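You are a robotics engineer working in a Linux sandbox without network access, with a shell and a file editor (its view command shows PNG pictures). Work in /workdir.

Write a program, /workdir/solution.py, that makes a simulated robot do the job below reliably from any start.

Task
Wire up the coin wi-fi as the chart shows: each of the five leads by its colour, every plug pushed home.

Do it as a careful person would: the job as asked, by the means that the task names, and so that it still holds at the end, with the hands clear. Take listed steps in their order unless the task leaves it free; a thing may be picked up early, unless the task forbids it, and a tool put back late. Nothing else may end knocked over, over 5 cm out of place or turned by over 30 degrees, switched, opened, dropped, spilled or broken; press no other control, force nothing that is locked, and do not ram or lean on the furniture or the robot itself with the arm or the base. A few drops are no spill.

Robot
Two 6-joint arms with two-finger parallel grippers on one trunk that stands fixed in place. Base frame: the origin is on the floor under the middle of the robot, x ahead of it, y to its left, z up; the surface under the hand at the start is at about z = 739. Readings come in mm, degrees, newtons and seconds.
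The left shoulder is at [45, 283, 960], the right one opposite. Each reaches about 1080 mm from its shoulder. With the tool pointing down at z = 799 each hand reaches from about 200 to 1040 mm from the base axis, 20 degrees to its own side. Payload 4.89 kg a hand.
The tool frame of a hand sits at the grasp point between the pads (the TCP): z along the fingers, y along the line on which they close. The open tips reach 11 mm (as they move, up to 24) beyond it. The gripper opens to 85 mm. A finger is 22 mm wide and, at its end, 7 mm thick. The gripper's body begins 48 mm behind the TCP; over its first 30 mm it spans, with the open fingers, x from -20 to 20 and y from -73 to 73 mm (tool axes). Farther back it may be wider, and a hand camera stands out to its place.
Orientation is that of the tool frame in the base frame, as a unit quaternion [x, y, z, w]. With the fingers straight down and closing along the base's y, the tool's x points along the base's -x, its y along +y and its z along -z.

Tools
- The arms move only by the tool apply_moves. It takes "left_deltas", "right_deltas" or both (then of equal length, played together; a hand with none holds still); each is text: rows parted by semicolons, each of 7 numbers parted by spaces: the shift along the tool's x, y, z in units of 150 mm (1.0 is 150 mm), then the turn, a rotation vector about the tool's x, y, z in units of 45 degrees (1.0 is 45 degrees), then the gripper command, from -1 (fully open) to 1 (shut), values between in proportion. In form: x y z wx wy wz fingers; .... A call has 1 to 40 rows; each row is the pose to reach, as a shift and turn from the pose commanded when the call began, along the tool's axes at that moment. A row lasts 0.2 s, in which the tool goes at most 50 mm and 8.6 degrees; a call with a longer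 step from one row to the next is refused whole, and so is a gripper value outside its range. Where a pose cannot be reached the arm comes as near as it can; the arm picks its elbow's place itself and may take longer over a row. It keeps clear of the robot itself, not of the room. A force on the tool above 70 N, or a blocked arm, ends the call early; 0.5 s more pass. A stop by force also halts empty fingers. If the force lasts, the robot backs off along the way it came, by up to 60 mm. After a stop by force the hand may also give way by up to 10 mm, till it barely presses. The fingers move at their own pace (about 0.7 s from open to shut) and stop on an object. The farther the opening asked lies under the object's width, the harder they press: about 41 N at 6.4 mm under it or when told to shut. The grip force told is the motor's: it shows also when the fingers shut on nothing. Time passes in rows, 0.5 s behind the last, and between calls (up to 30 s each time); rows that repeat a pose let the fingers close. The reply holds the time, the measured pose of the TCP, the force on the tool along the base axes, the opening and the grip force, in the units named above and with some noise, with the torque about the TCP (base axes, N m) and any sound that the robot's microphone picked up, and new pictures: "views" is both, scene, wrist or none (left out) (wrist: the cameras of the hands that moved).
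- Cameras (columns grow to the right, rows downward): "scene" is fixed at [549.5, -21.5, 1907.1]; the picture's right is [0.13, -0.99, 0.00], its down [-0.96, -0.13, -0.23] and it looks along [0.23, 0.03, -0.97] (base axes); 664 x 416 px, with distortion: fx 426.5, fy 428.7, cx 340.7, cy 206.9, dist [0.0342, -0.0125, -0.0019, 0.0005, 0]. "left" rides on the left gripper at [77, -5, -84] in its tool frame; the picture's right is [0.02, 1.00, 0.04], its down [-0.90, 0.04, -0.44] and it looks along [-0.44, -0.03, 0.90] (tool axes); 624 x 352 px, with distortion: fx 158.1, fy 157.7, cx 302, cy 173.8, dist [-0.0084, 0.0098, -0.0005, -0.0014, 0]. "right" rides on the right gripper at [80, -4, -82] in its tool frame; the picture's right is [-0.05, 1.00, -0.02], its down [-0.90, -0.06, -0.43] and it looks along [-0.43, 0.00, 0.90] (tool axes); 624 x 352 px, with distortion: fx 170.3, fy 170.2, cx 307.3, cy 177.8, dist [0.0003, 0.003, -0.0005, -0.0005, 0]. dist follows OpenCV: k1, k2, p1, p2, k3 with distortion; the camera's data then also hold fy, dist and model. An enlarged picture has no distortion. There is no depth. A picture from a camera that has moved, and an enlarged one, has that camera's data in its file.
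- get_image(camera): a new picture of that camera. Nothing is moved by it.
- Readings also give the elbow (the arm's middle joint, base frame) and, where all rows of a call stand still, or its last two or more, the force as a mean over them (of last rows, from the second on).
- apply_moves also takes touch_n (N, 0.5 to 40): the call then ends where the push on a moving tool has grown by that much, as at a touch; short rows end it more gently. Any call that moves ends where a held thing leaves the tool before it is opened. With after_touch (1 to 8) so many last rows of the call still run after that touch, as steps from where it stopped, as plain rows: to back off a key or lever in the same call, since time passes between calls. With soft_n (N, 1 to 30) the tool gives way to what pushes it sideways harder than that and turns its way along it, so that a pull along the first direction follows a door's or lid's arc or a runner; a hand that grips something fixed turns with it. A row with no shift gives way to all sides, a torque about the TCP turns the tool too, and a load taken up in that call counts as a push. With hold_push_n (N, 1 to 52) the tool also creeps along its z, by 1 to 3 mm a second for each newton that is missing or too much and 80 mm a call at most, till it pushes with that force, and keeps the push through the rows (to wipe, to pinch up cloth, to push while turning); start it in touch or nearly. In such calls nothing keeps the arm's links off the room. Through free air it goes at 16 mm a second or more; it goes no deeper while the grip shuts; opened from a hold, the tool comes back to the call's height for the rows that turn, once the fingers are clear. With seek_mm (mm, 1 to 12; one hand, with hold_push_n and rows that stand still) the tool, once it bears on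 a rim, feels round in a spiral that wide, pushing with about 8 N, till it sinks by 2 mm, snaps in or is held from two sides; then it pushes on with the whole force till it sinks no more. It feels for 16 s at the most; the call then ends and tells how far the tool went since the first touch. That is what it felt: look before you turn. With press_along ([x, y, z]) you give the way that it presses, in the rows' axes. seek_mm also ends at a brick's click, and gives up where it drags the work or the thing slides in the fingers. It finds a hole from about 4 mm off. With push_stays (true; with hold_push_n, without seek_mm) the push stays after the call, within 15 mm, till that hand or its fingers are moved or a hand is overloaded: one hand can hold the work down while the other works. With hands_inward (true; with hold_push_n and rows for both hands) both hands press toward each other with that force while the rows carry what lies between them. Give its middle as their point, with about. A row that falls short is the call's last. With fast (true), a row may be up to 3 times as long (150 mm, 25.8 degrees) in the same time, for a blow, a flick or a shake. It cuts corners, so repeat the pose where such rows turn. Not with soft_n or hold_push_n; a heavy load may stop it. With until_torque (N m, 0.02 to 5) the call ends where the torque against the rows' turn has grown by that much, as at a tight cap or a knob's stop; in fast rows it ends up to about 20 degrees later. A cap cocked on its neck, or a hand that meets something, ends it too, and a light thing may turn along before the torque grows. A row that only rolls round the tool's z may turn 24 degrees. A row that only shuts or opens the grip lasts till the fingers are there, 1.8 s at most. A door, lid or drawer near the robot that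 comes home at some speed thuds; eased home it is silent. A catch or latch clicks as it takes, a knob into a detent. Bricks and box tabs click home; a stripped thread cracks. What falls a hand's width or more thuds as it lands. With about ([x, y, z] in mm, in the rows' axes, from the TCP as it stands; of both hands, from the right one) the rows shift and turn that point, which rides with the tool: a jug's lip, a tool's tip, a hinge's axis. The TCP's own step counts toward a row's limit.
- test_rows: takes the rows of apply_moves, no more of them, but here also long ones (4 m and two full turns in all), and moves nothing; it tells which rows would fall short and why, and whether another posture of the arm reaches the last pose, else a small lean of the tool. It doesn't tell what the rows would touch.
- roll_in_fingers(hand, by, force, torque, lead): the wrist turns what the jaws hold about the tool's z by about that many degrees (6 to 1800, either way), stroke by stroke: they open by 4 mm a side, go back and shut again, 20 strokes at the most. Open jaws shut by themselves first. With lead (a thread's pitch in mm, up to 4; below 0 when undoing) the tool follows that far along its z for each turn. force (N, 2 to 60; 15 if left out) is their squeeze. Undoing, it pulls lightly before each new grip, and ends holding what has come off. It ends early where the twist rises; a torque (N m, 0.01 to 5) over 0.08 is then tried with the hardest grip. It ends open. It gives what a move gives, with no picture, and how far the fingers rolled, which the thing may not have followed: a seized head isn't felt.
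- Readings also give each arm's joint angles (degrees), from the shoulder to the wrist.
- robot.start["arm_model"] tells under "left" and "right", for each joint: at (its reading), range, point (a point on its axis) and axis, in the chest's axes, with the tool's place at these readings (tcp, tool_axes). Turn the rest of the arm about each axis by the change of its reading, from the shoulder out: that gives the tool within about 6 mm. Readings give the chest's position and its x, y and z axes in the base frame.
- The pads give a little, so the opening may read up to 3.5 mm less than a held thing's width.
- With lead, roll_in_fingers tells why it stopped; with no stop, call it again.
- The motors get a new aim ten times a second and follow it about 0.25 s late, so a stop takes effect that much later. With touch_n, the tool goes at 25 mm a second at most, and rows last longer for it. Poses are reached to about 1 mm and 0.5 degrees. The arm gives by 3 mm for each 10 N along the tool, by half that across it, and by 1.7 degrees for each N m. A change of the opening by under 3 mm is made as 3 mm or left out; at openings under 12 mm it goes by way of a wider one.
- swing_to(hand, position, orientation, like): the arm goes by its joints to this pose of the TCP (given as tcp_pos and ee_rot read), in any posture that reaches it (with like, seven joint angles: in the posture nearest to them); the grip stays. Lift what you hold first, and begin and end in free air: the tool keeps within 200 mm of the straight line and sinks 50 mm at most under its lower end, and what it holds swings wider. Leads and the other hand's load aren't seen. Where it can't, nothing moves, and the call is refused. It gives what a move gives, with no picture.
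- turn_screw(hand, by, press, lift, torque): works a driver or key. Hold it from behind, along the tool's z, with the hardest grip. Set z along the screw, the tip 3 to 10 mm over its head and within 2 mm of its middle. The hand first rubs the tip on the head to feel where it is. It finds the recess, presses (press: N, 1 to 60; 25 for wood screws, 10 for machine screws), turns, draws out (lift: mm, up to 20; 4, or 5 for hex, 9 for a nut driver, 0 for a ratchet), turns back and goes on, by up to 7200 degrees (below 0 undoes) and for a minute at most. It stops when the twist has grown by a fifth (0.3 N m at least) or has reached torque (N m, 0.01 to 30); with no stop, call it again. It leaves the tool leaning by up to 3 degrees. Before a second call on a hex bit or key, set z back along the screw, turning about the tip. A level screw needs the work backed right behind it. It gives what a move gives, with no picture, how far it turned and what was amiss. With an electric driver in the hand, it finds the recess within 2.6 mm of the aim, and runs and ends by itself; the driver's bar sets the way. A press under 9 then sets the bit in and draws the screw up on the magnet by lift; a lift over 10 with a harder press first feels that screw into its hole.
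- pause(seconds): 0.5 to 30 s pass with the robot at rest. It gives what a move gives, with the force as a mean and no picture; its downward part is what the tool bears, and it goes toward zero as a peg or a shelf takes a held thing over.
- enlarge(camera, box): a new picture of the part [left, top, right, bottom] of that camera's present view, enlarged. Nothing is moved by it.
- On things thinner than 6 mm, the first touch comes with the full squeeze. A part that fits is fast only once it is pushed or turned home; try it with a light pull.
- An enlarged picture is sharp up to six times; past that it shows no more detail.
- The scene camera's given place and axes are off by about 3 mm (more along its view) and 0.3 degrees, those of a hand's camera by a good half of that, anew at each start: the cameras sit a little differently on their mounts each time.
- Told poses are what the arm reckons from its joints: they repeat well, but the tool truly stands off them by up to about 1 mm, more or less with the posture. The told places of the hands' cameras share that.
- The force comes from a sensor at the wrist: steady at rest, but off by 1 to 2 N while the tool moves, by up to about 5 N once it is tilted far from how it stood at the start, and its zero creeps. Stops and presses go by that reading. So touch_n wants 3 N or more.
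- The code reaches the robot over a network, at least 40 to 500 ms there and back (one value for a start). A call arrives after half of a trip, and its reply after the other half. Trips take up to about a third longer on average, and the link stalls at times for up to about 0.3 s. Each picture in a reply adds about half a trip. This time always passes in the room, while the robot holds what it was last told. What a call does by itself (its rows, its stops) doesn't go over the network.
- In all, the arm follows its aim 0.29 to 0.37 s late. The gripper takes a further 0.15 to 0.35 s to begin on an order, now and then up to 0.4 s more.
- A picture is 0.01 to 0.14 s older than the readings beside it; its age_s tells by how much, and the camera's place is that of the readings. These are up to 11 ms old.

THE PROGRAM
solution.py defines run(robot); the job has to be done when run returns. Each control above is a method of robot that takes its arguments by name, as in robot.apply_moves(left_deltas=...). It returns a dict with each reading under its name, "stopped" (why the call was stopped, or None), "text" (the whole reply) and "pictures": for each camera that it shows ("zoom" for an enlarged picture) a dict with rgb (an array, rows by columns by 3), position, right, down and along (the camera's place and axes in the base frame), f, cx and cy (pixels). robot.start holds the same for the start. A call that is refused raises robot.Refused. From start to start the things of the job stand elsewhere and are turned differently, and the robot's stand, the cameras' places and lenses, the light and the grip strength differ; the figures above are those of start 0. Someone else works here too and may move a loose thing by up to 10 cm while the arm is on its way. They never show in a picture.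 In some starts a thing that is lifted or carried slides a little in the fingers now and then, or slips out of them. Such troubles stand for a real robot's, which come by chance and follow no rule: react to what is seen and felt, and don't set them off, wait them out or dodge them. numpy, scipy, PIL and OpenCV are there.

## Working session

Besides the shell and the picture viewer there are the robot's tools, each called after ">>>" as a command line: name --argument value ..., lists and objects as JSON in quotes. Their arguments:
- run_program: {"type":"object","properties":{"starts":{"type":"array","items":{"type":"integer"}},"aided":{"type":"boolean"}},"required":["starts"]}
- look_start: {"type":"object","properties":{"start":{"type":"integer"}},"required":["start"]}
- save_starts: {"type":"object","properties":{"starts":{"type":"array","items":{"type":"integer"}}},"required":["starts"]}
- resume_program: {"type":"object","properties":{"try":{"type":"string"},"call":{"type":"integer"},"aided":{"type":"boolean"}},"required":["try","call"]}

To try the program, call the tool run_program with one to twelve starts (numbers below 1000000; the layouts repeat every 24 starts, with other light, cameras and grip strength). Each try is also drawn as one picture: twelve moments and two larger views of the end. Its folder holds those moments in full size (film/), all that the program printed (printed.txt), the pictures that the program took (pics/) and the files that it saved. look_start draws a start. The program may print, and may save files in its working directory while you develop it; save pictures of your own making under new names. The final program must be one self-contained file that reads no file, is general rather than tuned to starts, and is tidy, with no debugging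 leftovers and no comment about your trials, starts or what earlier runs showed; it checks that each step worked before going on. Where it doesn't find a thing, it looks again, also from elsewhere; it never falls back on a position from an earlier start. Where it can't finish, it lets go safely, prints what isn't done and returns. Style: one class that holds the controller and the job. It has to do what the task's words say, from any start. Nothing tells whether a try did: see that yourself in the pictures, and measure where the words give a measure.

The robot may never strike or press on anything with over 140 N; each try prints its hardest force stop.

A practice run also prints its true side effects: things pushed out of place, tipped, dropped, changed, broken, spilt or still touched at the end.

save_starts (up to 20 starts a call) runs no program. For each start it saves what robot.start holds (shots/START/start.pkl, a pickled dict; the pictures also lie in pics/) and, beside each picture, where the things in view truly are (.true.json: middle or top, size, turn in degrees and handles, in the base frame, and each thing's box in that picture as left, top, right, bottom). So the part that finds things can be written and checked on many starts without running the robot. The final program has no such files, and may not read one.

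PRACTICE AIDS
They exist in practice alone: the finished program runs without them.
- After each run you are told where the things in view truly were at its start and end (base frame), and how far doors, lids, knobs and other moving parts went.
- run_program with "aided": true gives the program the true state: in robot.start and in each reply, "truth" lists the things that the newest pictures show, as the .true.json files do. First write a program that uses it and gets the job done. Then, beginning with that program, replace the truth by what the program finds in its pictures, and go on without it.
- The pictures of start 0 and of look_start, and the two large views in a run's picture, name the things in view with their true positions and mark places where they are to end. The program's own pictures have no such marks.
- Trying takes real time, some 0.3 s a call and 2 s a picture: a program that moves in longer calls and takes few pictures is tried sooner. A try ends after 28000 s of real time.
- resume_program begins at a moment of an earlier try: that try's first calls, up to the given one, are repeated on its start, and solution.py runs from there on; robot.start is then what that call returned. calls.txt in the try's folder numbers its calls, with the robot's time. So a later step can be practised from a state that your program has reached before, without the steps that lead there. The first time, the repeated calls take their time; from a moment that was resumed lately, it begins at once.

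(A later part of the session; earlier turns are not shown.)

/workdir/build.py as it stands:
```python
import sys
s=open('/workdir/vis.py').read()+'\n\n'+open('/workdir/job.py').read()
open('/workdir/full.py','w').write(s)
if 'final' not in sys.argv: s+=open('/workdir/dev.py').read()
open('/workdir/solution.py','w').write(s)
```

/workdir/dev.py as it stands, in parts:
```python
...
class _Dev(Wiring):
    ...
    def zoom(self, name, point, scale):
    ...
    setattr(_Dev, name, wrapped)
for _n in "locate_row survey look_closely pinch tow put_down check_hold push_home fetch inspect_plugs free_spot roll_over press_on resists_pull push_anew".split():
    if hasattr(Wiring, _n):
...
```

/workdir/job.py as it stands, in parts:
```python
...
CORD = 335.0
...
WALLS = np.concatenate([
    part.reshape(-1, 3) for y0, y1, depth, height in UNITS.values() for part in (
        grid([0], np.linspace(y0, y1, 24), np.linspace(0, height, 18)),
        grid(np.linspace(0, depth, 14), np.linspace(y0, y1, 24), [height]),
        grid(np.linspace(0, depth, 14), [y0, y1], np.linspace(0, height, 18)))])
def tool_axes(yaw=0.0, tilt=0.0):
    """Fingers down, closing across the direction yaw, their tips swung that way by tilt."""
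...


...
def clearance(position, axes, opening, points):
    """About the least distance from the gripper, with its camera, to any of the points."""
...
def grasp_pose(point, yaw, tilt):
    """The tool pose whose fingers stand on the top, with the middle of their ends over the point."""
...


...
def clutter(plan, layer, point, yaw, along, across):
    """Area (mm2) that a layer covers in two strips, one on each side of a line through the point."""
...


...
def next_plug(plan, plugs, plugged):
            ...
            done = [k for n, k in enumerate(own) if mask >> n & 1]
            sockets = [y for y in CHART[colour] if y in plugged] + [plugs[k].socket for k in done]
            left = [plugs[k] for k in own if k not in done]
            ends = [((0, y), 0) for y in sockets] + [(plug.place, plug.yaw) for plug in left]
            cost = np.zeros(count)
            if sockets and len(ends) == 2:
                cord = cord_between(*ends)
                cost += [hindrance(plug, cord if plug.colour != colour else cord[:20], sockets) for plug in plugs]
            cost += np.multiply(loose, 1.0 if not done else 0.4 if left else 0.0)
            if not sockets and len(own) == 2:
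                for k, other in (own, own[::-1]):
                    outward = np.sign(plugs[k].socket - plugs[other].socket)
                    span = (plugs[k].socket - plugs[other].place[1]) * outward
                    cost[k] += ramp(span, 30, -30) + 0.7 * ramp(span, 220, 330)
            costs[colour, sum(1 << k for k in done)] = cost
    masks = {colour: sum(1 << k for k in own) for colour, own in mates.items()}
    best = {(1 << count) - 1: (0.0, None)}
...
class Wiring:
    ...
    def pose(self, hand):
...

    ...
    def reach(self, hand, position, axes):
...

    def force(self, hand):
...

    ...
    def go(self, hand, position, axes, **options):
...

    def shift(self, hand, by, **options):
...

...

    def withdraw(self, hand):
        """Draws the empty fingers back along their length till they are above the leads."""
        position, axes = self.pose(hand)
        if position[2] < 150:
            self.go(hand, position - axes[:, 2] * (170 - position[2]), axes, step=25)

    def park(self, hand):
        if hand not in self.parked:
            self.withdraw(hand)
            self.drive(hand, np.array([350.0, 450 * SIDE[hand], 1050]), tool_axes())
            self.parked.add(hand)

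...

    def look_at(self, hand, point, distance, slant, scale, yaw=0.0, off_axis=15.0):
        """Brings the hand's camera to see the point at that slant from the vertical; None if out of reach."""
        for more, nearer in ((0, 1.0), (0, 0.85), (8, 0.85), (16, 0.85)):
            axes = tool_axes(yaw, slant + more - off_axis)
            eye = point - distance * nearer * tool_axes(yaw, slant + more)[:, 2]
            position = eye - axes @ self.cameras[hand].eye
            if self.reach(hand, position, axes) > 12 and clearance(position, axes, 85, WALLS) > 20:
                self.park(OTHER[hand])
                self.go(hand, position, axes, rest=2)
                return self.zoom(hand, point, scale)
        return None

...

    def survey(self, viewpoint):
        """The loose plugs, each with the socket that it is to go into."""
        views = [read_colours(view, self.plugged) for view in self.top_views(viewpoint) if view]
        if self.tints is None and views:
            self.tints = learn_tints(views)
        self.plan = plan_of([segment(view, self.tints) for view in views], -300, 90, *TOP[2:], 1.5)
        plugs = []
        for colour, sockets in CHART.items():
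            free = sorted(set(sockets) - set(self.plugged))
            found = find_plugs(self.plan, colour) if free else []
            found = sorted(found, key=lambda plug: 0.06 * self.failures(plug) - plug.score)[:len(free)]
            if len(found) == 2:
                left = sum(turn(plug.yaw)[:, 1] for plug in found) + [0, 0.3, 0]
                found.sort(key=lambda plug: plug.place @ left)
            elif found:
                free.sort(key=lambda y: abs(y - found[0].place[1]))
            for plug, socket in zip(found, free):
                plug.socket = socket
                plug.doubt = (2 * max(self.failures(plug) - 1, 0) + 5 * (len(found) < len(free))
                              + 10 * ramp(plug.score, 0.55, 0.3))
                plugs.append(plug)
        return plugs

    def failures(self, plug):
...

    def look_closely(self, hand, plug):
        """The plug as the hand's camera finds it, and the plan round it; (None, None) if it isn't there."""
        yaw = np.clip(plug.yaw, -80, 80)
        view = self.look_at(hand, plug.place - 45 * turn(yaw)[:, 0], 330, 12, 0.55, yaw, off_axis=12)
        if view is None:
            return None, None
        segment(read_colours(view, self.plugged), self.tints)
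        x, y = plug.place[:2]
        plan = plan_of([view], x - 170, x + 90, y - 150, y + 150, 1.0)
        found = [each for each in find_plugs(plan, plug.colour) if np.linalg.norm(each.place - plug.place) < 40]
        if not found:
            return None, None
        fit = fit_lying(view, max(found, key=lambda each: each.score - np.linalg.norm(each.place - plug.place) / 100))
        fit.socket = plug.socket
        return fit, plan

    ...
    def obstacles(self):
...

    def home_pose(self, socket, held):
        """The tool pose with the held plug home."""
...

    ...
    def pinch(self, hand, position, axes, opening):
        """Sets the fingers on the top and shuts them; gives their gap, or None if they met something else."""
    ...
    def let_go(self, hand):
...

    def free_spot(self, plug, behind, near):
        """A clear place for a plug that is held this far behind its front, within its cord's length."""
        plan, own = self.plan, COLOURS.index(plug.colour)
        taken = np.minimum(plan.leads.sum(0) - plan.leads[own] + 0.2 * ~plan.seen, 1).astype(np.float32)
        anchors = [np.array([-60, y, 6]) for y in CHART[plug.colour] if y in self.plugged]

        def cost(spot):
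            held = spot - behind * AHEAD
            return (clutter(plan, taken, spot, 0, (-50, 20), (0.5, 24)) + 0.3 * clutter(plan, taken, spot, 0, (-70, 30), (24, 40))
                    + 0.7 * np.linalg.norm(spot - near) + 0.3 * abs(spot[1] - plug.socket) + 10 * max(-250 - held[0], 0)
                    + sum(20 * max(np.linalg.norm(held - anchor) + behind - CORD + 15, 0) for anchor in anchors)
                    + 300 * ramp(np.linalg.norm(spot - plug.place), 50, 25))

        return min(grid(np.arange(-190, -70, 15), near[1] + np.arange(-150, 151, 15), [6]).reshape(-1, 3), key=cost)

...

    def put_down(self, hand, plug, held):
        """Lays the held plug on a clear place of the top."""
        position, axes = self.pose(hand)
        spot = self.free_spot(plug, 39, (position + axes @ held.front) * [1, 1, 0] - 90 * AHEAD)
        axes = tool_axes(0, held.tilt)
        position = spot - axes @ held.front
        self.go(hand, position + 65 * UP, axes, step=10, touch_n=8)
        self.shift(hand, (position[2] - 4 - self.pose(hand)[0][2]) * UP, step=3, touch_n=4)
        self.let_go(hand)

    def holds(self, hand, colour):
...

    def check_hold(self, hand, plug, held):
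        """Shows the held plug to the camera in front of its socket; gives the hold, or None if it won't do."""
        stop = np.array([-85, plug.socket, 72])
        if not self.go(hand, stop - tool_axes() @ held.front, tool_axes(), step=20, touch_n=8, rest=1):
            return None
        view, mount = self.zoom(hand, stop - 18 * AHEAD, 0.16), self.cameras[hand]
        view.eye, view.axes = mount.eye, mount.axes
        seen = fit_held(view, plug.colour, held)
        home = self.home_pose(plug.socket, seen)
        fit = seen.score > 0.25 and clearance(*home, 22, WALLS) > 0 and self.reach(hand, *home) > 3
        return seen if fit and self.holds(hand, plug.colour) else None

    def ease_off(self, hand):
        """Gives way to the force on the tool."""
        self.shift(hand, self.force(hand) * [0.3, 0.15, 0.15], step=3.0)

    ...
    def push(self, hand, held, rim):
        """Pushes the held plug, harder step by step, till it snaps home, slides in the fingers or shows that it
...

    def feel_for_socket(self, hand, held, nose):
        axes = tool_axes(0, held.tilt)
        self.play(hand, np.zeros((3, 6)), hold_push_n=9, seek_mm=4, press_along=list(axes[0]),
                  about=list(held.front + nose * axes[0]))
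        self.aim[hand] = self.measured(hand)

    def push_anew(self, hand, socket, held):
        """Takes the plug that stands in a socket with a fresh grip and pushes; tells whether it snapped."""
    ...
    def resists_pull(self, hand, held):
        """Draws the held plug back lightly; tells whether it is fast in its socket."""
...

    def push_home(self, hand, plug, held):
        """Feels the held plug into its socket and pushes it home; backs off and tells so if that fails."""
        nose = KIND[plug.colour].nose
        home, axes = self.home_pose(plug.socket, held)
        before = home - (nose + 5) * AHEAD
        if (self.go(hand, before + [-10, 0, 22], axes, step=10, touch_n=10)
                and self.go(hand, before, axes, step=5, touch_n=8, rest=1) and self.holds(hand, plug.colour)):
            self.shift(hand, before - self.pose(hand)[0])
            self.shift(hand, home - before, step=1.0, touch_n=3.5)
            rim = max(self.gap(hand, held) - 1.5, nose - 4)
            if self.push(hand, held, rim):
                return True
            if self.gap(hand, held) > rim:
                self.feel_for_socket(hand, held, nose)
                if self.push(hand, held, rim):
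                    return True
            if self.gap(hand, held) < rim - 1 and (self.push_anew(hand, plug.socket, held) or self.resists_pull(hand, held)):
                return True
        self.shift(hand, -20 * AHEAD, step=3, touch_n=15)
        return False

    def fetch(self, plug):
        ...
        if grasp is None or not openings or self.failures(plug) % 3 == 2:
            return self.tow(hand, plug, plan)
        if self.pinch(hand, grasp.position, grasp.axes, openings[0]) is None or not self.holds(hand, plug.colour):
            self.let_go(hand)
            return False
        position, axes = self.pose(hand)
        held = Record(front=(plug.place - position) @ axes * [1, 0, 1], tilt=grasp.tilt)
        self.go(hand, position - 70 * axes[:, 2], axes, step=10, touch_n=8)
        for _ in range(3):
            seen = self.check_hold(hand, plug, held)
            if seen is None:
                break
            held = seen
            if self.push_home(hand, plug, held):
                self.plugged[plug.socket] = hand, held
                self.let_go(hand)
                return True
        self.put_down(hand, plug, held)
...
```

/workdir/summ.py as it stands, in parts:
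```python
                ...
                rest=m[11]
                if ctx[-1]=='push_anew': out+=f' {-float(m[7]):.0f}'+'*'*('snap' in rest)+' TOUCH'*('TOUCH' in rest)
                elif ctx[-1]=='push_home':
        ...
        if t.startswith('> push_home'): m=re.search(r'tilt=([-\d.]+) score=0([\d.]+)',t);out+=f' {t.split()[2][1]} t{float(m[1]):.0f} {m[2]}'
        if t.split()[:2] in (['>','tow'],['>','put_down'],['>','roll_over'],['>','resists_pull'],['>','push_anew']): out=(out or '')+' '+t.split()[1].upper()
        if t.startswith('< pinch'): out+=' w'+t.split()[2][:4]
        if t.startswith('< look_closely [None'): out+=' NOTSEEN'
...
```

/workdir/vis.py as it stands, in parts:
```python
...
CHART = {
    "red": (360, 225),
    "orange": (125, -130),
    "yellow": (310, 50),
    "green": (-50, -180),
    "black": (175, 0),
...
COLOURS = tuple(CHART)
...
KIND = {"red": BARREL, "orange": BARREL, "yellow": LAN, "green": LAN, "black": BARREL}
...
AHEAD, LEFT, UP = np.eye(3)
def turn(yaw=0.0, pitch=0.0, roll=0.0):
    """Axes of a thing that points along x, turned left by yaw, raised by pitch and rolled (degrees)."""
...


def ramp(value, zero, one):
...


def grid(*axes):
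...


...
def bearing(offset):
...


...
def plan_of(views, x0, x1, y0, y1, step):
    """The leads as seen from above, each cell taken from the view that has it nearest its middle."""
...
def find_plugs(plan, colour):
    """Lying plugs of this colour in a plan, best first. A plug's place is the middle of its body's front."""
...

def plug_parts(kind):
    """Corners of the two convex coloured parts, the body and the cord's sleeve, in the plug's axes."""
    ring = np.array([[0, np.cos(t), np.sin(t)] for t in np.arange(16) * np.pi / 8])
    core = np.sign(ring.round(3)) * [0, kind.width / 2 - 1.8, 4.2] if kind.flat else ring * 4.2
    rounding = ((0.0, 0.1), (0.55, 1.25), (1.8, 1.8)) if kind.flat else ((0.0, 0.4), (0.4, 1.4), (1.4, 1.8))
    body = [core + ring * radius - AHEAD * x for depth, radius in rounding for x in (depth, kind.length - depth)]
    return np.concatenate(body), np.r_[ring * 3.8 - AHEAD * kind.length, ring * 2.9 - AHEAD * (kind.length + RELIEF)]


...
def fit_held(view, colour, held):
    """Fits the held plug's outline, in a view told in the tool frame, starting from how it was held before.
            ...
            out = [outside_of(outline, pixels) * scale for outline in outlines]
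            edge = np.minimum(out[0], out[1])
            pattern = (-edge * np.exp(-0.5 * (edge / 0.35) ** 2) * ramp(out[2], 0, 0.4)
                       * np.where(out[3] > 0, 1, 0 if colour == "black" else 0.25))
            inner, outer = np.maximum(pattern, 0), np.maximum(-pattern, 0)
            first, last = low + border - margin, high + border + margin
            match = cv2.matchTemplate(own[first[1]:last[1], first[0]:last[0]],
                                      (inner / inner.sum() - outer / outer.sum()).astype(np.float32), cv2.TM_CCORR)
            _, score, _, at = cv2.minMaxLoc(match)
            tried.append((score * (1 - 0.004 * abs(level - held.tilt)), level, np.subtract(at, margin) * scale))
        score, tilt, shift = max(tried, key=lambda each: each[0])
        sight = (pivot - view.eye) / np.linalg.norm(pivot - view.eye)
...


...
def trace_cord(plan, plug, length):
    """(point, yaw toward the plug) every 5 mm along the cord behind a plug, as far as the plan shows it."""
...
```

View /workdir/v/a.png

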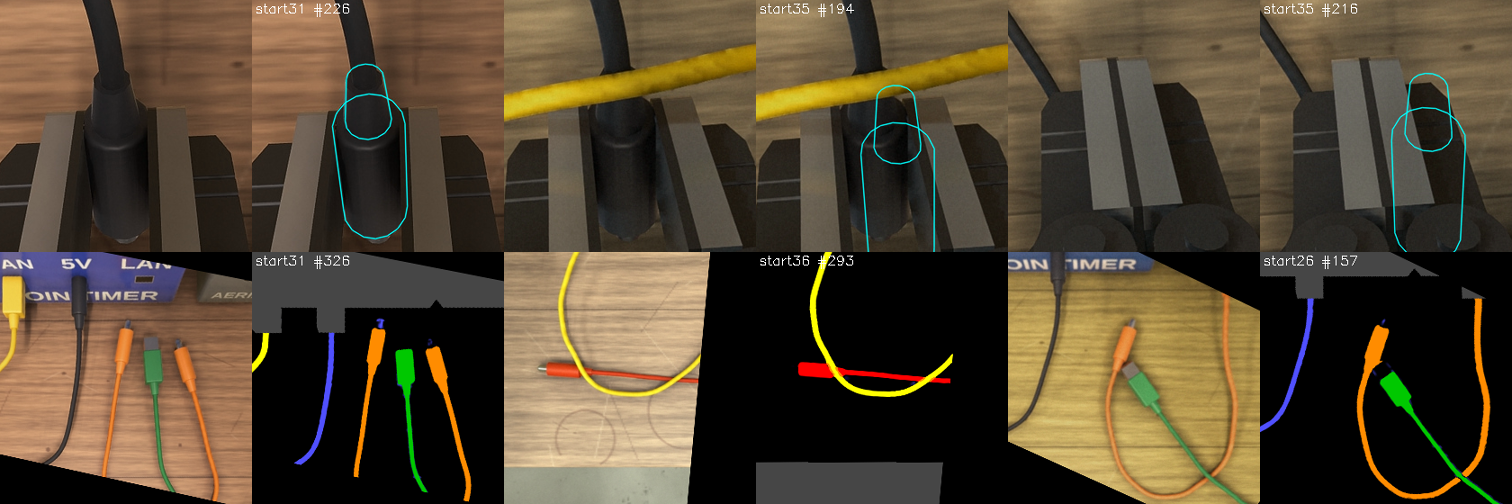

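```bash
cd /workdir && python - <<'EOF'
s=open('vis.py').read()
s=s.replace('''            _, score, _, at = cv2.minMaxLoc(match)
            tried.append((score * (1 - 0.004''','''            away = grid(*[np.arange(-margin, margin + 1) * scale] * 2) / [8, 5]
            _, score, _, at = cv2.minMaxLoc(match * np.exp(-0.5 * (away ** 2).sum(2)))
            tried.append((score * (1 - 0.004''').replace('(1 - 0.004 * abs(level','(1 - 0.006 * abs(level')
s=s.replace('''def plug_parts(kind):''','''def mark_noses(plan, plugs):
    """Adds the plugs' grey noses to their leads in the plan."""
    for plug in plugs:
        kind, local = KIND[plug.colour], (plan.cells - plug.place) @ turn(plug.yaw)
        nose = (local[..., 0] > 0) & (local[..., 0] < kind.nose) & (abs(local[..., 1]) < (6.5 if kind.flat else 3.5))
        if plug.score > 0.6:
            plan.leads[COLOURS.index("black")][nose] = 0
            plan.leads[COLOURS.index(plug.colour)][nose] = 1


def plug_parts(kind):''')
open('vis.py','w').write(s)
s=open('job.py').read()
def sub(a,b,new):
    global s
    i=s.index(a);j=s.index(b,i+1)
    s=s[:i]+new+s[j:]
def rep(a,b):
    global s
    assert a in s,a
    s=s.replace(a,b)
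rep("np.multiply(loose, 1.0 if not done else 0.4 if left else 0.0)","np.multiply(loose, 0.5 if not done else 0.25 if left else 0.0)")
sub('    def withdraw(','    def park(','''    def withdraw(self, hand):
        """Draws the empty fingers back along their length till they are above the leads. A cord that catches
        on them is slackened first."""
        for _ in range(8):
            position, axes = self.pose(hand)
            if position[2] > 160 or self.go(hand, position - axes[:, 2] * (185 - position[2]), axes, step=5, touch_n=4):
                return
            slack = 15 * AHEAD * (clearance(position, axes, 40, WALLS) > 25) - UP * min(12, max(position[2] - 45, 0))
            self.shift(hand, slack, step=3, touch_n=6)

''')
sub('    def look_at(','            position = eye - axes','''    def look_at(self, hand, point, distance, slant, scale, off_axis):
        """Brings the hand's camera to see the point at that slant from the vertical; None if out of reach."""
        for more, nearer in ((0, 1.0), (0, 0.85), (8, 0.85), (16, 0.85), (24, 0.85)):
            axes = tool_axes(0, slant + more - off_axis)
            eye = point - distance * nearer * tool_axes(0, slant + more)[:, 2]
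''')
rep('''        plugs = []
        for colour, sockets in CHART.items():
            free = sorted(set(sockets) - set(self.plugged))
            found = find_plugs(self.plan, colour) if free else []
            found = sorted(found, key=lambda plug: 0.06 * self.failures(plug) - plug.score)[:len(free)]
''','''        loose, plugs = self.loose_plugs(self.plan), []
        for colour, sockets in CHART.items():
            free = sorted(set(sockets) - set(self.plugged))
            found = sorted(loose[colour], key=lambda plug: 0.06 * self.failures(plug) - plug.score)[:len(free)]
''')
rep('''    def survey(self''','''    def ends_in(self, colour):
        return sum(socket in self.plugged for socket in CHART[colour])

    def loose_plugs(self, plan):
        """For each colour, what looks like a loose plug in the plan."""
        plugs = {colour: find_plugs(plan, colour) if self.ends_in(colour) < 2 else [] for colour in COLOURS}
        mark_noses(plan, sum(plugs.values(), []))
        return plugs

    def survey(self''')
sub('        yaw = np.clip(plug.yaw, -80, 80)','        if view is None:','''        middle = plug.place - 80 * turn(np.clip(plug.yaw, -75, 75))[:, 0]
        view = self.look_at(hand, middle, 330, 6, 0.72, off_axis=8)
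''')
rep('''plan = plan_of([view], x - 170, x + 90, y - 150, y + 150, 1.0)
        found = [each for each in find_plugs(plan, plug.colour) if''','''plan = plan_of([view], x - 220, x + 110, y - 220, y + 220, 1.0)
        found = [each for each in self.loose_plugs(plan)[plug.colour] if''')
sub('    def free_spot(','    def put_down(','''    def loops(self, plan):
        """The layer of the leads that are plugged in at both ends, through which the fingers must not sweep."""
        return plan.leads[[self.ends_in(colour) == 2 for colour in COLOURS]].sum(0)

    def free_spot(self, plug, fingers, behind, near):
        """A clear place for a plug that the fingers hold this far behind its front, within its cord's length."""
        plan, own, loops = self.plan, COLOURS.index(plug.colour), self.loops(self.plan)
        taken = np.minimum(plan.leads.sum(0) - plan.leads[own] + 0.2 * ~plan.seen, 1).astype(np.float32)
        anchors = [np.array([-60, y, 6]) for y in CHART[plug.colour] if y in self.plugged]

        def cost(spot):
            held = spot - behind * AHEAD
            way = held - fingers
            swept = clutter(plan, loops, fingers, bearing(way[1::-1]), (0, np.hypot(*way[:2]) + 10), (0.5, 16))
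            return (clutter(plan, taken, spot, 0, (-40, 20), (0.5, 24))
                    + 0.3 * clutter(plan, taken, spot, 0, (-60, 30), (24, 40)) + 3 * swept * (fingers[2] < 30)
                    + np.linalg.norm(spot - near) + 0.3 * abs(spot[1] - plug.socket) + 10 * max(-265 - held[0], 0)
                    + sum(20 * max(np.linalg.norm(held - anchor) + behind - CORD + 15, 0) for anchor in anchors)
                    + 400 * ramp(np.linalg.norm(spot - plug.place), 45, 25))

        return min(grid(np.arange(-200, -55, 12), near[1] + np.arange(-150, 151, 15), [6]).reshape(-1, 3), key=cost)

    def tow_grasps(self, hand, plug, plan):
        """The places on a plug's rear and its cord where the fingers can take it, the clearest first."""
        kind, ahead = KIND[plug.colour], turn(plug.yaw)[:, 0]
        places = [(behind, plug.place - behind * ahead, plug.yaw, kind.width) for behind in (22, 33)]
        places += [(44 + 5 * k, point, yaw, 5.0) for k, (point, yaw) in enumerate(trace_cord(plan, plug, 160))][1:-3]
        leads, own, loops = plan.leads.sum(0), plan.leads[COLOURS.index(plug.colour)], self.loops(self.plan)
        grasps = []
        for behind, point, heading, width in places:
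            heading = (heading + 180) % 360 - 180
            flip = 180 * np.sign(heading) * (abs(heading) > 105)
            area = (clutter(plan, leads, point, heading, (-14, 15), (width / 2 + 3, width / 2 + 17))
                    + clutter(plan, leads - own, point, heading, (-14, 15), (0.5, width / 2 + 3))
                    + 0.3 * clutter(self.plan, loops, point, heading, (-65, 0), (0.5, 16)))
            for tilt in (0, 12):
                position, axes = grasp_pose(point, heading - flip, tilt)
                if self.reach(hand, position, axes) > 12 and clearance(position, axes, width + 14, self.obstacles()) > 4:
                    grasps.append(Record(cost=area + 0.25 * behind + tilt, behind=behind, point=point,
                                         heading=heading, flip=flip, tilt=tilt, opening=width + 14))
                    break
        return sorted(grasps, key=lambda grasp: grasp.cost)

    def tow(self, hand, plug, plan):
        """Draws a plug that can't be taken where it lies to a clear place, by its rear or by its cord."""
        grasps = self.tow_grasps(hand, plug, plan)
        if not grasps:
            return False
        grasp = grasps[2 * max(self.failures(plug) - 1, 0) % len(grasps)]
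        yaw, last_yaw = grasp.heading - grasp.flip, -grasp.flip / 2
        gap = self.pinch(hand, *grasp_pose(grasp.point, yaw, grasp.tilt), grasp.opening)
        caught = gap is not None and gap > 1.5
        if caught:
            self.tows[plug.colour] += 1
            spot = self.free_spot(plug, grasp.point, grasp.behind, plug.place - 65 * turn(plug.yaw)[:, 0])
            out, end = grasp.point - 25 * turn(grasp.heading)[:, 0] * (not grasp.flip), spot - grasp.behind * AHEAD
            for point, heading, height in ((out, yaw, 8), (end + 20 * AHEAD, last_yaw, 12), (end, last_yaw, 5)):
                start = self.pose(hand)[0]
                position, axes = grasp_pose(point, heading, grasp.tilt)
                if not self.go(hand, position + height * UP, axes, step=5, touch_n=5):
                    back = (start - self.pose(hand)[0]) * [1, 1, 0]
                    self.shift(hand, back * min(1, 20 / (np.linalg.norm(back) + 1)), step=5, touch_n=8)
                    break
        self.let_go(hand)
        return caught

''')
rep("self.free_spot(plug, 39, (position","self.free_spot(plug, position, 39, (position")
sub('    def check_hold(','    def ease_off(','''    def true_up(self, hand, error):
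        """Corrects the place of a hand's camera, and all that it measured, across the fingers."""
        origin, frame = self.frames[hand]
        self.frames[hand] = origin - error * frame[:, 1], frame
        self.cameras[hand].eye = self.cameras[hand].eye - error * LEFT

    def check_hold(self, hand, plug, held):
        """Shows the held plug to the camera in front of its socket; gives the hold, or None if it won't do."""
        stop = np.array([-85, plug.socket, 72])
        if not (self.go(hand, stop - tool_axes() @ held.front, tool_axes(), step=10, touch_n=8, rest=1)
                and self.holds(hand, plug.colour)):
            return None
        view, mount = self.zoom(hand, stop - 18 * AHEAD, 0.16), self.cameras[hand]
        view.eye, view.axes = mount.eye, mount.axes
        seen = fit_held(view, plug.colour, held)
        if seen.score < 0.3:
            return held
        if seen.score > 0.5:
            self.true_up(hand, 0.7 * seen.front[1])
            seen.front[1] *= 0.3
        home = self.home_pose(plug.socket, seen)
        return seen if clearance(*home, 22, WALLS) > 0 and self.reach(hand, *home) > 3 else None

''')
rep('''    def feel_for_socket(''','''    def in_socket(self, hand):
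        """Whether the held plug's nose is held from both sides."""
        forces = []
        for by in (2, -4, 2):
            self.shift(hand, by * LEFT, step=2)
            forces.append(self.force(hand)[1])
        return forces[1] - forces[0] > 7

    def feel_for_socket(''')
sub('            if self.gap(hand, held) > rim:','        self.shift(hand, -20','''            if not self.in_socket(hand):
                self.feel_for_socket(hand, held, nose)
                if self.push(hand, held, rim):
                    return True
            elif self.gap(hand, held) > rim - 1 and self.push(hand, held, np.inf):
                return True
            if self.in_socket(hand) and (self.push_anew(hand, plug.socket, held) or self.resists_pull(hand, held)):
                return True
''')
rep("        for _ in range(3):\n            seen = self.check_hold","        for _ in range(2):\n            seen = self.check_hold")
open('job.py','w').write(s)
d=open('dev.py').read()
d=d.replace("resists_pull push_anew","resists_pull push_anew in_socket withdraw")
open('dev.py','w').write(d)
t=open('summ.py').read()
t=t.replace("m=re.search(r'tilt=([-\\d.]+) score=0([\\d.]+)',t)","m=re.search(r'tilt=([-\\d.]+)(?: score=0([\\d.]+))?',t)").replace("{m[2]}'\n        if t.split","{m[2] or \"NOFIT\"}'\n        if t.split")
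t=t.replace("        if t.startswith('< pinch')","        if t.startswith('< in_socket'): out+=' IN?'+t.split()[2][0]\n        if t.startswith('< pinch')").replace("if ctx[-1]=='push_anew':","if ctx[-1]=='in_socket': out+=f' y{float(m[8]):.0f}'\n                elif ctx[-1]=='push_anew':")
open('summ.py','w').write(t)
EOF
python build.py && timeout 250 python show.py 012_start31:226 012_start35:194 012_start35:37 012_start35:67
```

```text
012_start31:226 [-16.5  -1.9  26.7] 18.75 0.25 [-15.2   0.   27.6] 18 [73, 92]
012_start35:194 [-13.6  -2.4  22.2] -9.0 0.22 [-15.5  -0.   28.6] 18 [72, 90]
012_start35:37 [-15.8   0.   29.6] 20.5 0.49 [-15.    0.   30.5] 22 [90, 68]
012_start35:67 [-16.3  -1.4  28. ] 17.25 0.71 [-15.9  -0.   28.3] 18 [73, 90]
```

>>> run_program --starts '[26,33,37,38,39,40]' --aided true

```text
start 26: the program ran to its end; ended at 1115 s after 499 calls; force stops 0; side effects: none; picture: runs/013_start26/film.png
truly, at the start (base frame, mm): red lead middle [708.0, 379.0, 737.0]; red plug middle [830.0, 404.0, 740.0], turned -99.0 degrees; red plug middle [779.0, 291.0, 740.0], turned -112.0 degrees; yellow lead middle [625.0, 188.0, 737.0]; yellow plug middle [739.0, 220.0, 740.0], turned -106.0 degrees; yellow plug middle [708.0, 95.0, 740.0], turned -117.0 degrees; black lead middle [698.0, 14.0, 737.0]; black plug middle [808.0, 35.0, 740.0], turned -100.0 degrees; black plug middle [791.0, -33.0, 740.0], turned -93.0 degrees; orange lead middle [701.0, -161.0, 737.0]; orange plug middle [791.0, -155.0, 740.0], turned -126.0 degrees; orange plug middle [803.0, -217.0, 740.0], turned -113.0 degrees; green lead middle [689.0, -259.0, 738.0]; green plug middle [752.0, -166.0, 740.0], turned -68.0 degrees; green plug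 middle [812.0, -264.0, 740.0], turned -57.0 degrees
truly, at the end (base frame, mm): red lead middle [751.0, 203.0, 760.0]; red plug middle [849.0, 271.0, 779.0], turned -90.0 degrees; red plug middle [849.0, 136.0, 779.0], turned -90.0 degrees; yellow lead middle [705.0, 208.0, 747.0]; yellow plug middle [850.0, 221.0, 779.0], turned -90.0 degrees; yellow plug middle [713.0, 89.0, 740.0], turned -139.0 degrees; black lead middle [757.0, -1.0, 757.0]; black plug middle [850.0, 86.0, 779.0], turned -90.0 degrees; black plug middle [849.0, -89.0, 778.0], turned -89.0 degrees; orange lead middle [773.0, -94.0, 764.0]; orange plug middle [850.0, 36.0, 778.0], turned -90.0 degrees; orange plug middle [851.0, -219.0, 778.0], turned -91.0 degrees; green lead middle [774.0, -159.0, 761.0]; green plug middle [852.0, -138.0, 779.0], turned -92.0 degrees; green plug middle [853.0, -268.0, 779.0], turned -92.0 degrees
Not done: the yellow lead is not plugged into the timer unit.
plugged 9 setbacks 8

start 33: the program ran to its end; ended at 800 s after 396 calls; force stops 1, the hardest at 71 N; side effects: none; picture: runs/013_start33/film.png
truly, at the start (base frame, mm): red lead middle [685.0, 225.0, 751.0]; red plug middle [752.0, 329.0, 754.0], turned -65.0 degrees; red plug middle [806.0, 189.0, 754.0], turned -67.0 degrees; yellow lead middle [715.0, 35.0, 753.0]; yellow plug middle [799.0, 115.0, 755.0], turned -70.0 degrees; yellow plug middle [829.0, 19.0, 754.0], turned -74.0 degrees; black lead middle [741.0, 49.0, 752.0]; black plug middle [858.0, 60.0, 754.0], turned -110.0 degrees; black plug middle [814.0, -38.0, 754.0], turned -111.0 degrees; orange lead middle [738.0, -73.0, 754.0]; orange plug middle [860.0, -33.0, 755.0], turned -101.0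 degrees; orange plug middle [796.0, -193.0, 754.0], turned -129.0 degrees; green lead middle [628.0, -206.0, 751.0]; green plug middle [746.0, -211.0, 754.0], turned -121.0 degrees; green plug middle [671.0, -329.0, 754.0], turned -140.0 degrees
truly, at the end (base frame, mm): red lead middle [819.0, 224.0, 771.0]; red plug middle [927.0, 270.0, 793.0], turned -100.0 degrees; red plug middle [903.0, 137.0, 793.0], turned -100.0 degrees; yellow lead middle [821.0, 102.0, 783.0]; yellow plug middle [920.0, 221.0, 793.0], turned -99.0 degrees; yellow plug middle [874.0, -35.0, 793.0], turned -100.0 degrees; black lead middle [788.0, 19.0, 771.0]; black plug middle [895.0, 88.0, 793.0], turned -100.0 degrees; black plug middle [864.0, -84.0, 794.0], turned -101.0 degrees; orange lead middle [787.0, -72.0, 777.0]; orange plug middle [886.0, 39.0, 793.0], turned -99.0 degrees; orange plug middle [842.0, -212.0, 794.0], turned -100.0 degrees; green lead middle [748.0, -181.0, 773.0]; green plug middle [857.0, -134.0, 794.0], turned -100.0 degrees; green plug middle [835.0, -262.0, 794.0], turned -100.0 degrees
plugged 10 setbacks 0

start 37: the program ran to its end; ended at 839 s after 389 calls; force stops 1, the hardest at 73 N; side effects: none; picture: runs/013_start37/film.png
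truly, at the start (base frame, mm): red lead middle [752.0, 276.0, 743.0]; red plug middle [864.0, 303.0, 746.0], turned -114.0 degrees; red plug middle [807.0, 148.0, 746.0], turned -142.0 degrees; yellow lead middle [674.0, 70.0, 743.0]; yellow plug middle [776.0, 115.0, 746.0], turned -103.0 degrees; yellow plug middle [770.0, -23.0, 746.0], turned -117.0 degrees; black lead middle [620.0, -212.0, 744.0]; black plug middle [710.0, -163.0, 746.0], turned -91.0 degrees; black plug middle [734.0, -250.0, 746.0], turned -90.0 degrees; orange lead middle [695.0, -272.0, 743.0]; orange plug middle [756.0, -218.0, 746.0], turned -92.0 degrees; orange plug middle [824.0, -269.0, 746.0], turned -74.0 degrees; green lead middle [616.0, -389.0, 743.0]; green plug middle [716.0, -359.0, 746.0], turned -109.0 degrees; green plug middle [713.0, -478.0, 746.0], turned -111.0 degrees
truly, at the end (base frame, mm): red lead middle [755.0, 91.0, 764.0]; red plug middle [854.0, 156.0, 785.0], turned -91.0 degrees; red plug middle [851.0, 22.0, 785.0], turned -92.0 degrees; yellow lead middle [774.0, -21.0, 767.0]; yellow plug middle [855.0, 106.0, 785.0], turned -91.0 degrees; yellow plug middle [845.0, -154.0, 786.0], turned -92.0 degrees; black lead middle [754.0, -113.0, 763.0]; black plug middle [849.0, -29.0, 785.0], turned -91.0 degrees; black plug middle [845.0, -203.0, 786.0], turned -92.0 degrees; orange lead middle [767.0, -205.0, 770.0]; orange plug middle [848.0, -79.0, 785.0], turned -91.0 degrees; orange plug middle [842.0, -333.0, 785.0], turned -92.0 degrees; green lead middle [745.0, -315.0, 765.0]; green plug middle [846.0, -253.0, 785.0], turned -91.0 degrees; green plug middle [842.0, -384.0, 785.0], turned -91.0 degrees
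plugged 10 setbacks 0

start 38: the program ran to its end; ended at 922 s after 391 calls; force stops 0; side effects: none; picture: runs/013_start38/film.png
truly, at the start (base frame, mm): red lead middle [633.0, 309.0, 743.0]; red plug middle [755.0, 337.0, 746.0], turned -95.0 degrees; red plug middle [708.0, 236.0, 746.0], turned -93.0 degrees; yellow lead middle [639.0, -45.0, 745.0]; yellow plug middle [667.0, 64.0, 746.0], turned -49.0 degrees; yellow plug middle [771.0, -25.0, 746.0], turned -63.0 degrees; black lead middle [719.0, -46.0, 744.0]; black plug middle [820.0, 26.0, 746.0], turned -103.0 degrees; black plug middle [798.0, -72.0, 746.0], turned -103.0 degrees; orange lead middle [703.0, -161.0, 745.0]; orange plug middle [782.0, -107.0, 746.0], turned -101.0 degrees; orange plug middle [822.0, -229.0, 746.0], turned -112.0 degrees; green lead middle [743.0, -415.0, 743.0]; green plug middle [784.0, -318.0, 746.0], turned -27.0 degrees; green plug middle [820.0, -342.0, 746.0], turned -28.0 degrees
truly, at the end (base frame, mm): red lead middle [738.0, 145.0, 763.0]; red plug middle [828.0, 220.0, 784.0], turned -83.0 degrees; red plug middle [843.0, 86.0, 785.0], turned -83.0 degrees; yellow lead middle [776.0, 29.0, 772.0]; yellow plug middle [836.0, 170.0, 785.0], turned -83.0 degrees; yellow plug middle [866.0, -88.0, 785.0], turned -83.0 degrees; black lead middle [777.0, -81.0, 763.0]; black plug middle [850.0, 36.0, 785.0], turned -83.0 degrees; black plug middle [871.0, -137.0, 785.0], turned -85.0 degrees; orange lead middle [794.0, -149.0, 767.0]; orange plug middle [856.0, -14.0, 784.0], turned -82.0 degrees; orange plug middle [886.0, -266.0, 785.0], turned -84.0 degrees; green lead middle [788.0, -255.0, 763.0]; green plug middle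 [879.0, -187.0, 785.0], turned -83.0 degrees; green plug middle [894.0, -316.0, 785.0], turned -83.0 degrees
plugged 10 setbacks 0

start 39: the program ran to its end; ended at 830 s after 411 calls; force stops 0; side effects: none; picture: runs/013_start39/film.png
truly, at the start (base frame, mm): red lead middle [661.0, 564.0, 739.0]; red plug middle [776.0, 570.0, 742.0], turned -119.0 degrees; red plug middle [707.0, 440.0, 742.0], turned -143.0 degrees; yellow lead middle [625.0, 330.0, 739.0]; yellow plug middle [734.0, 311.0, 742.0], turned -124.0 degrees; yellow plug middle [687.0, 230.0, 742.0], turned -127.0 degrees; black lead middle [634.0, 129.0, 739.0]; black plug middle [720.0, 201.0, 742.0], turned -69.0 degrees; black plug middle [737.0, 139.0, 742.0], turned -60.0 degrees; orange lead middle [720.0, 11.0, 739.0]; orange plug middle [768.0, 121.0, 742.0], turned -45.0 degrees; orange plug middle [851.0, -53.0, 742.0], turned -102.0 degrees; green lead middle [720.0, 1.0, 740.0]; green plug middle [836.0, 52.0, 742.0], turned -98.0 degrees; green plug middle [797.0, -106.0, 742.0], turned -123.0 degrees
truly, at the end (base frame, mm): red lead middle [694.0, 358.0, 759.0]; red plug middle [772.0, 447.0, 781.0], turned -76.0 degrees; red plug middle [805.0, 316.0, 781.0], turned -76.0 degrees; yellow lead middle [742.0, 256.0, 764.0]; yellow plug middle [785.0, 399.0, 781.0], turned -76.0 degrees; yellow plug middle [849.0, 147.0, 781.0], turned -76.0 degrees; black lead middle [747.0, 159.0, 759.0]; black plug middle [816.0, 268.0, 781.0], turned -76.0 degrees; black plug middle [859.0, 98.0, 781.0], turned -76.0 degrees; orange lead middle [788.0, 78.0, 756.0]; orange plug middle [829.0, 219.0, 781.0], turned -76.0 degrees; orange plug middle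 [890.0, -28.0, 781.0], turned -77.0 degrees; green lead middle [792.0, -39.0, 761.0]; green plug middle [872.0, 50.0, 782.0], turned -76.0 degrees; green plug middle [904.0, -76.0, 781.0], turned -76.0 degrees
plugged 10 setbacks 0

start 40: the program ran to its end; ended at 770 s after 389 calls; force stops 1, the hardest at 84 N; side effects: none; picture: runs/013_start40/film.png
truly, at the start (base frame, mm): red lead middle [623.0, 114.0, 738.0]; red plug middle [673.0, 211.0, 740.0], turned -55.0 degrees; red plug middle [723.0, 156.0, 740.0], turned -34.0 degrees; yellow lead middle [673.0, 119.0, 737.0]; yellow plug middle [753.0, 202.0, 740.0], turned -70.0 degrees; yellow plug middle [788.0, 108.0, 740.0], turned -70.0 degrees; black lead middle [751.0, -75.0, 737.0]; black plug middle [837.0, -34.0, 740.0], turned -97.0 degrees; black plug middle [863.0, -84.0, 740.0], turned -62.0 degrees; orange lead middle [736.0, 22.0, 738.0]; orange plug middle [854.0, -4.0, 740.0], turned -131.0 degrees; orange plug middle [789.0, -58.0, 740.0], turned -107.0 degrees; green lead middle [837.0, -427.0, 737.0]; green plug middle [862.0, -305.0, 740.0], turned -26.0 degrees; green plug middle [897.0, -365.0, 740.0], turned -4.0 degrees
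truly, at the end (base frame, mm): red lead middle [733.0, 186.0, 757.0]; red plug middle [817.0, 269.0, 779.0], turned -80.0 degrees; red plug middle [840.0, 136.0, 779.0], turned -80.0 degrees; yellow lead middle [774.0, 81.0, 762.0]; yellow plug middle [827.0, 220.0, 779.0], turned -80.0 degrees; yellow plug middle [872.0, -36.0, 780.0], turned -80.0 degrees; black lead middle [771.0, -12.0, 755.0]; black plug middle [849.0, 87.0, 779.0], turned -79.0 degrees; black plug middle [877.0, -86.0, 779.0], turned -80.0 degrees; orange lead middle [805.0, -100.0, 761.0]; orange plug middle [857.0, 37.0, 780.0], turned -79.0 degrees; orange plug middle [902.0, -213.0, 779.0], turned -80.0 degrees; green lead middle [803.0, -214.0, 758.0]; green plug middle [889.0, -134.0, 779.0], turned -80.0 degrees; green plug middle [912.0, -262.0, 780.0], turned -80.0 degrees
plugged 10 setbacks 0
```

```bash
cd /workdir && python summ.py -b runs/013_* | grep -v "> survey" | cut -c1-230; grep -h -B4 "passed its" runs/013_*/log.txt | sed 's/^ *//' | cut -c1-120
```

```text
== runs/013_start26
#187 o125 (-57,-70,-22) .96 TOW w2.80
#208 o125 (-98,-90,0) .79 w12.0 TOUCH@check_hold NOHOLD PUT_DOWN TOUCH@withdraw TOUCH@withdraw FAIL
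#234 o125 (-82,-37,8) .98 TOW w3.20
#255 o125 (-115,-135,0) .84 TOW w11.5
#417 y50 (-31,324,-8) .27 NOTSEEN FAIL
#424 y50 (-31,324,-8) .27 NOTSEEN FAIL
#435 y50 (-13,313,-8) .32 NOTSEEN FAIL
#447 y50 (-12,316,0) .31 NOTSEEN FAIL
#469 y50 (-31,324,-8) .26 NOTSEEN FAIL
#476 y50 (-31,324,-8) .27 NOTSEEN FAIL
#487 y50 (-13,313,-8) .28 NOTSEEN FAIL
== runs/013_start33
#249 g-50 (-97,-152,-22) .94 TOW w3.20
#344 y50 (-55,100,-38) .95 TOW w2.90
  home 0.5 1.0 0.5 2.0 0.5 0.5 0.5 0.2 1.0 0.5
== runs/013_start37
#283 g-50 (-124,-164,-15) .89 TOW w6.50
  home 0.2 -0.2 0.5 -0.0 2.8 0.2 0.2 -0.5 0.2 -0.2
#373 PRESS_ON [50] PUSH_ANEW -1 -1 -0 10 15 22 32 37 42 45 23 -10
== runs/013_start38
#156 g-180 (-72,-193,-30) .95 TOW w2.90
#338 y50 (-70,67,-45) .91 TOW w2.50
  home 2.0 1.0 1.8 1.0 2.0 1.2 0.8 2.0 1.2 1.0
== runs/013_start39
#154 b175 (-109,134,8) .84 TOW w2.90
#175 g-50 (-38,-41,-15) .95 TOW w2.90
#325 g-180 (-113,-187,-22) .90 TOW w3.20
  home 0.2 1.5 0.5 1.2 -0.0 0.5 1.0 1.2 0.8 0.2
== runs/013_start40
#90 o125 (-17,73,-52) .98 TOW w3.20
#111 g-50 (-60,-205,52) .94 TOW w3.20
  home 1.8 1.2 2.0 0.5 0.5 -0.5 -0.5 -1.0 -0.5 -1.0
#291 r t=585 p=[-25.1, -49.3, 67.5] ypr=[-0.2, 19.0, -0.1] F=[-17.1, -0.9, 0.7] w=14.8   
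#292 r t=586 p=[-24.9, -49.3, 67.6] ypr=[-0.2, 18.9, -0.1] F=[-24.4, -2.1, 0.6] w=14.8   
#293 r t=588 p=[-24.8, -49.3, 67.6] ypr=[-0.1, 18.7, -0.2] F=[-31.4, -2.1, 1.6] w=14.8   
#294 r t=589 p=[-24.6, -49.2, 67.6] ypr=[-0.0, 18.3, -0.3] F=[-36.5, -2.6, 3.0] w=14.8   
#295 r t=590 p=[-21.8, -49.5, 66.9] ypr=[-0.2, 20.3, 0.3] F=[-2.7, 1.0, 1.8] w=14.8 snap row 3 (right hand): the force o
--
#381 r t=821 p=[-27.6, 50.2, 66.2] ypr=[0.1, 19.3, -0.4] F=[-31.9, -2.1, 4.1] w=14.9   
#382 r t=822 p=[-27.3, 50.2, 66.2] ypr=[0.1, 18.9, -0.4] F=[-36.9, -2.8, 3.1] w=14.9   
#383 r t=824 p=[-26.3, 50.2, 65.6] ypr=[0.2, 18.4, -0.3] F=[-41.9, -1.1, 2.2] w=14.9   
#384 r t=825 p=[-25.2, 50.1, 65.3] ypr=[0.2, 18.2, -0.3] F=[-44.9, -1.3, 1.5] w=14.9   
#385 r t=827 p=[-19.4, 50.1, 66.2] ypr=[-0.0, 21.4, 0.1] F=[-22.7, -1.1, 1.9] w=14.9  row 3 (right hand): the force on t
--
#74 r t=142 p=[-29.3, 0.6, 65.7] ypr=[-0.0, 19.1, 0.1] F=[-10.1, 1.1, -0.8] w=12.0   
#75 r t=143 p=[-27.9, 0.6, 65.8] ypr=[-0.1, 18.9, -0.0] F=[-15.8, -0.4, 1.6] w=12.0   
#76 r t=144 p=[-26.8, 0.5, 66.0] ypr=[-0.2, 18.7, 0.0] F=[-20.3, -1.2, 1.6] w=12.0   
#77 r t=146 p=[-24.7, 0.7, 65.6] ypr=[-0.0, 19.6, 0.0] F=[-23.0, -2.1, -0.7] w=12.0   
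#78 r t=148 p=[-21.5, 0.4, 68.0] ypr=[-0.2, 21.4, 0.4] F=[-10.9, 0.1, 0.7] w=12.0 snap row 3 (right hand): the force on 
```

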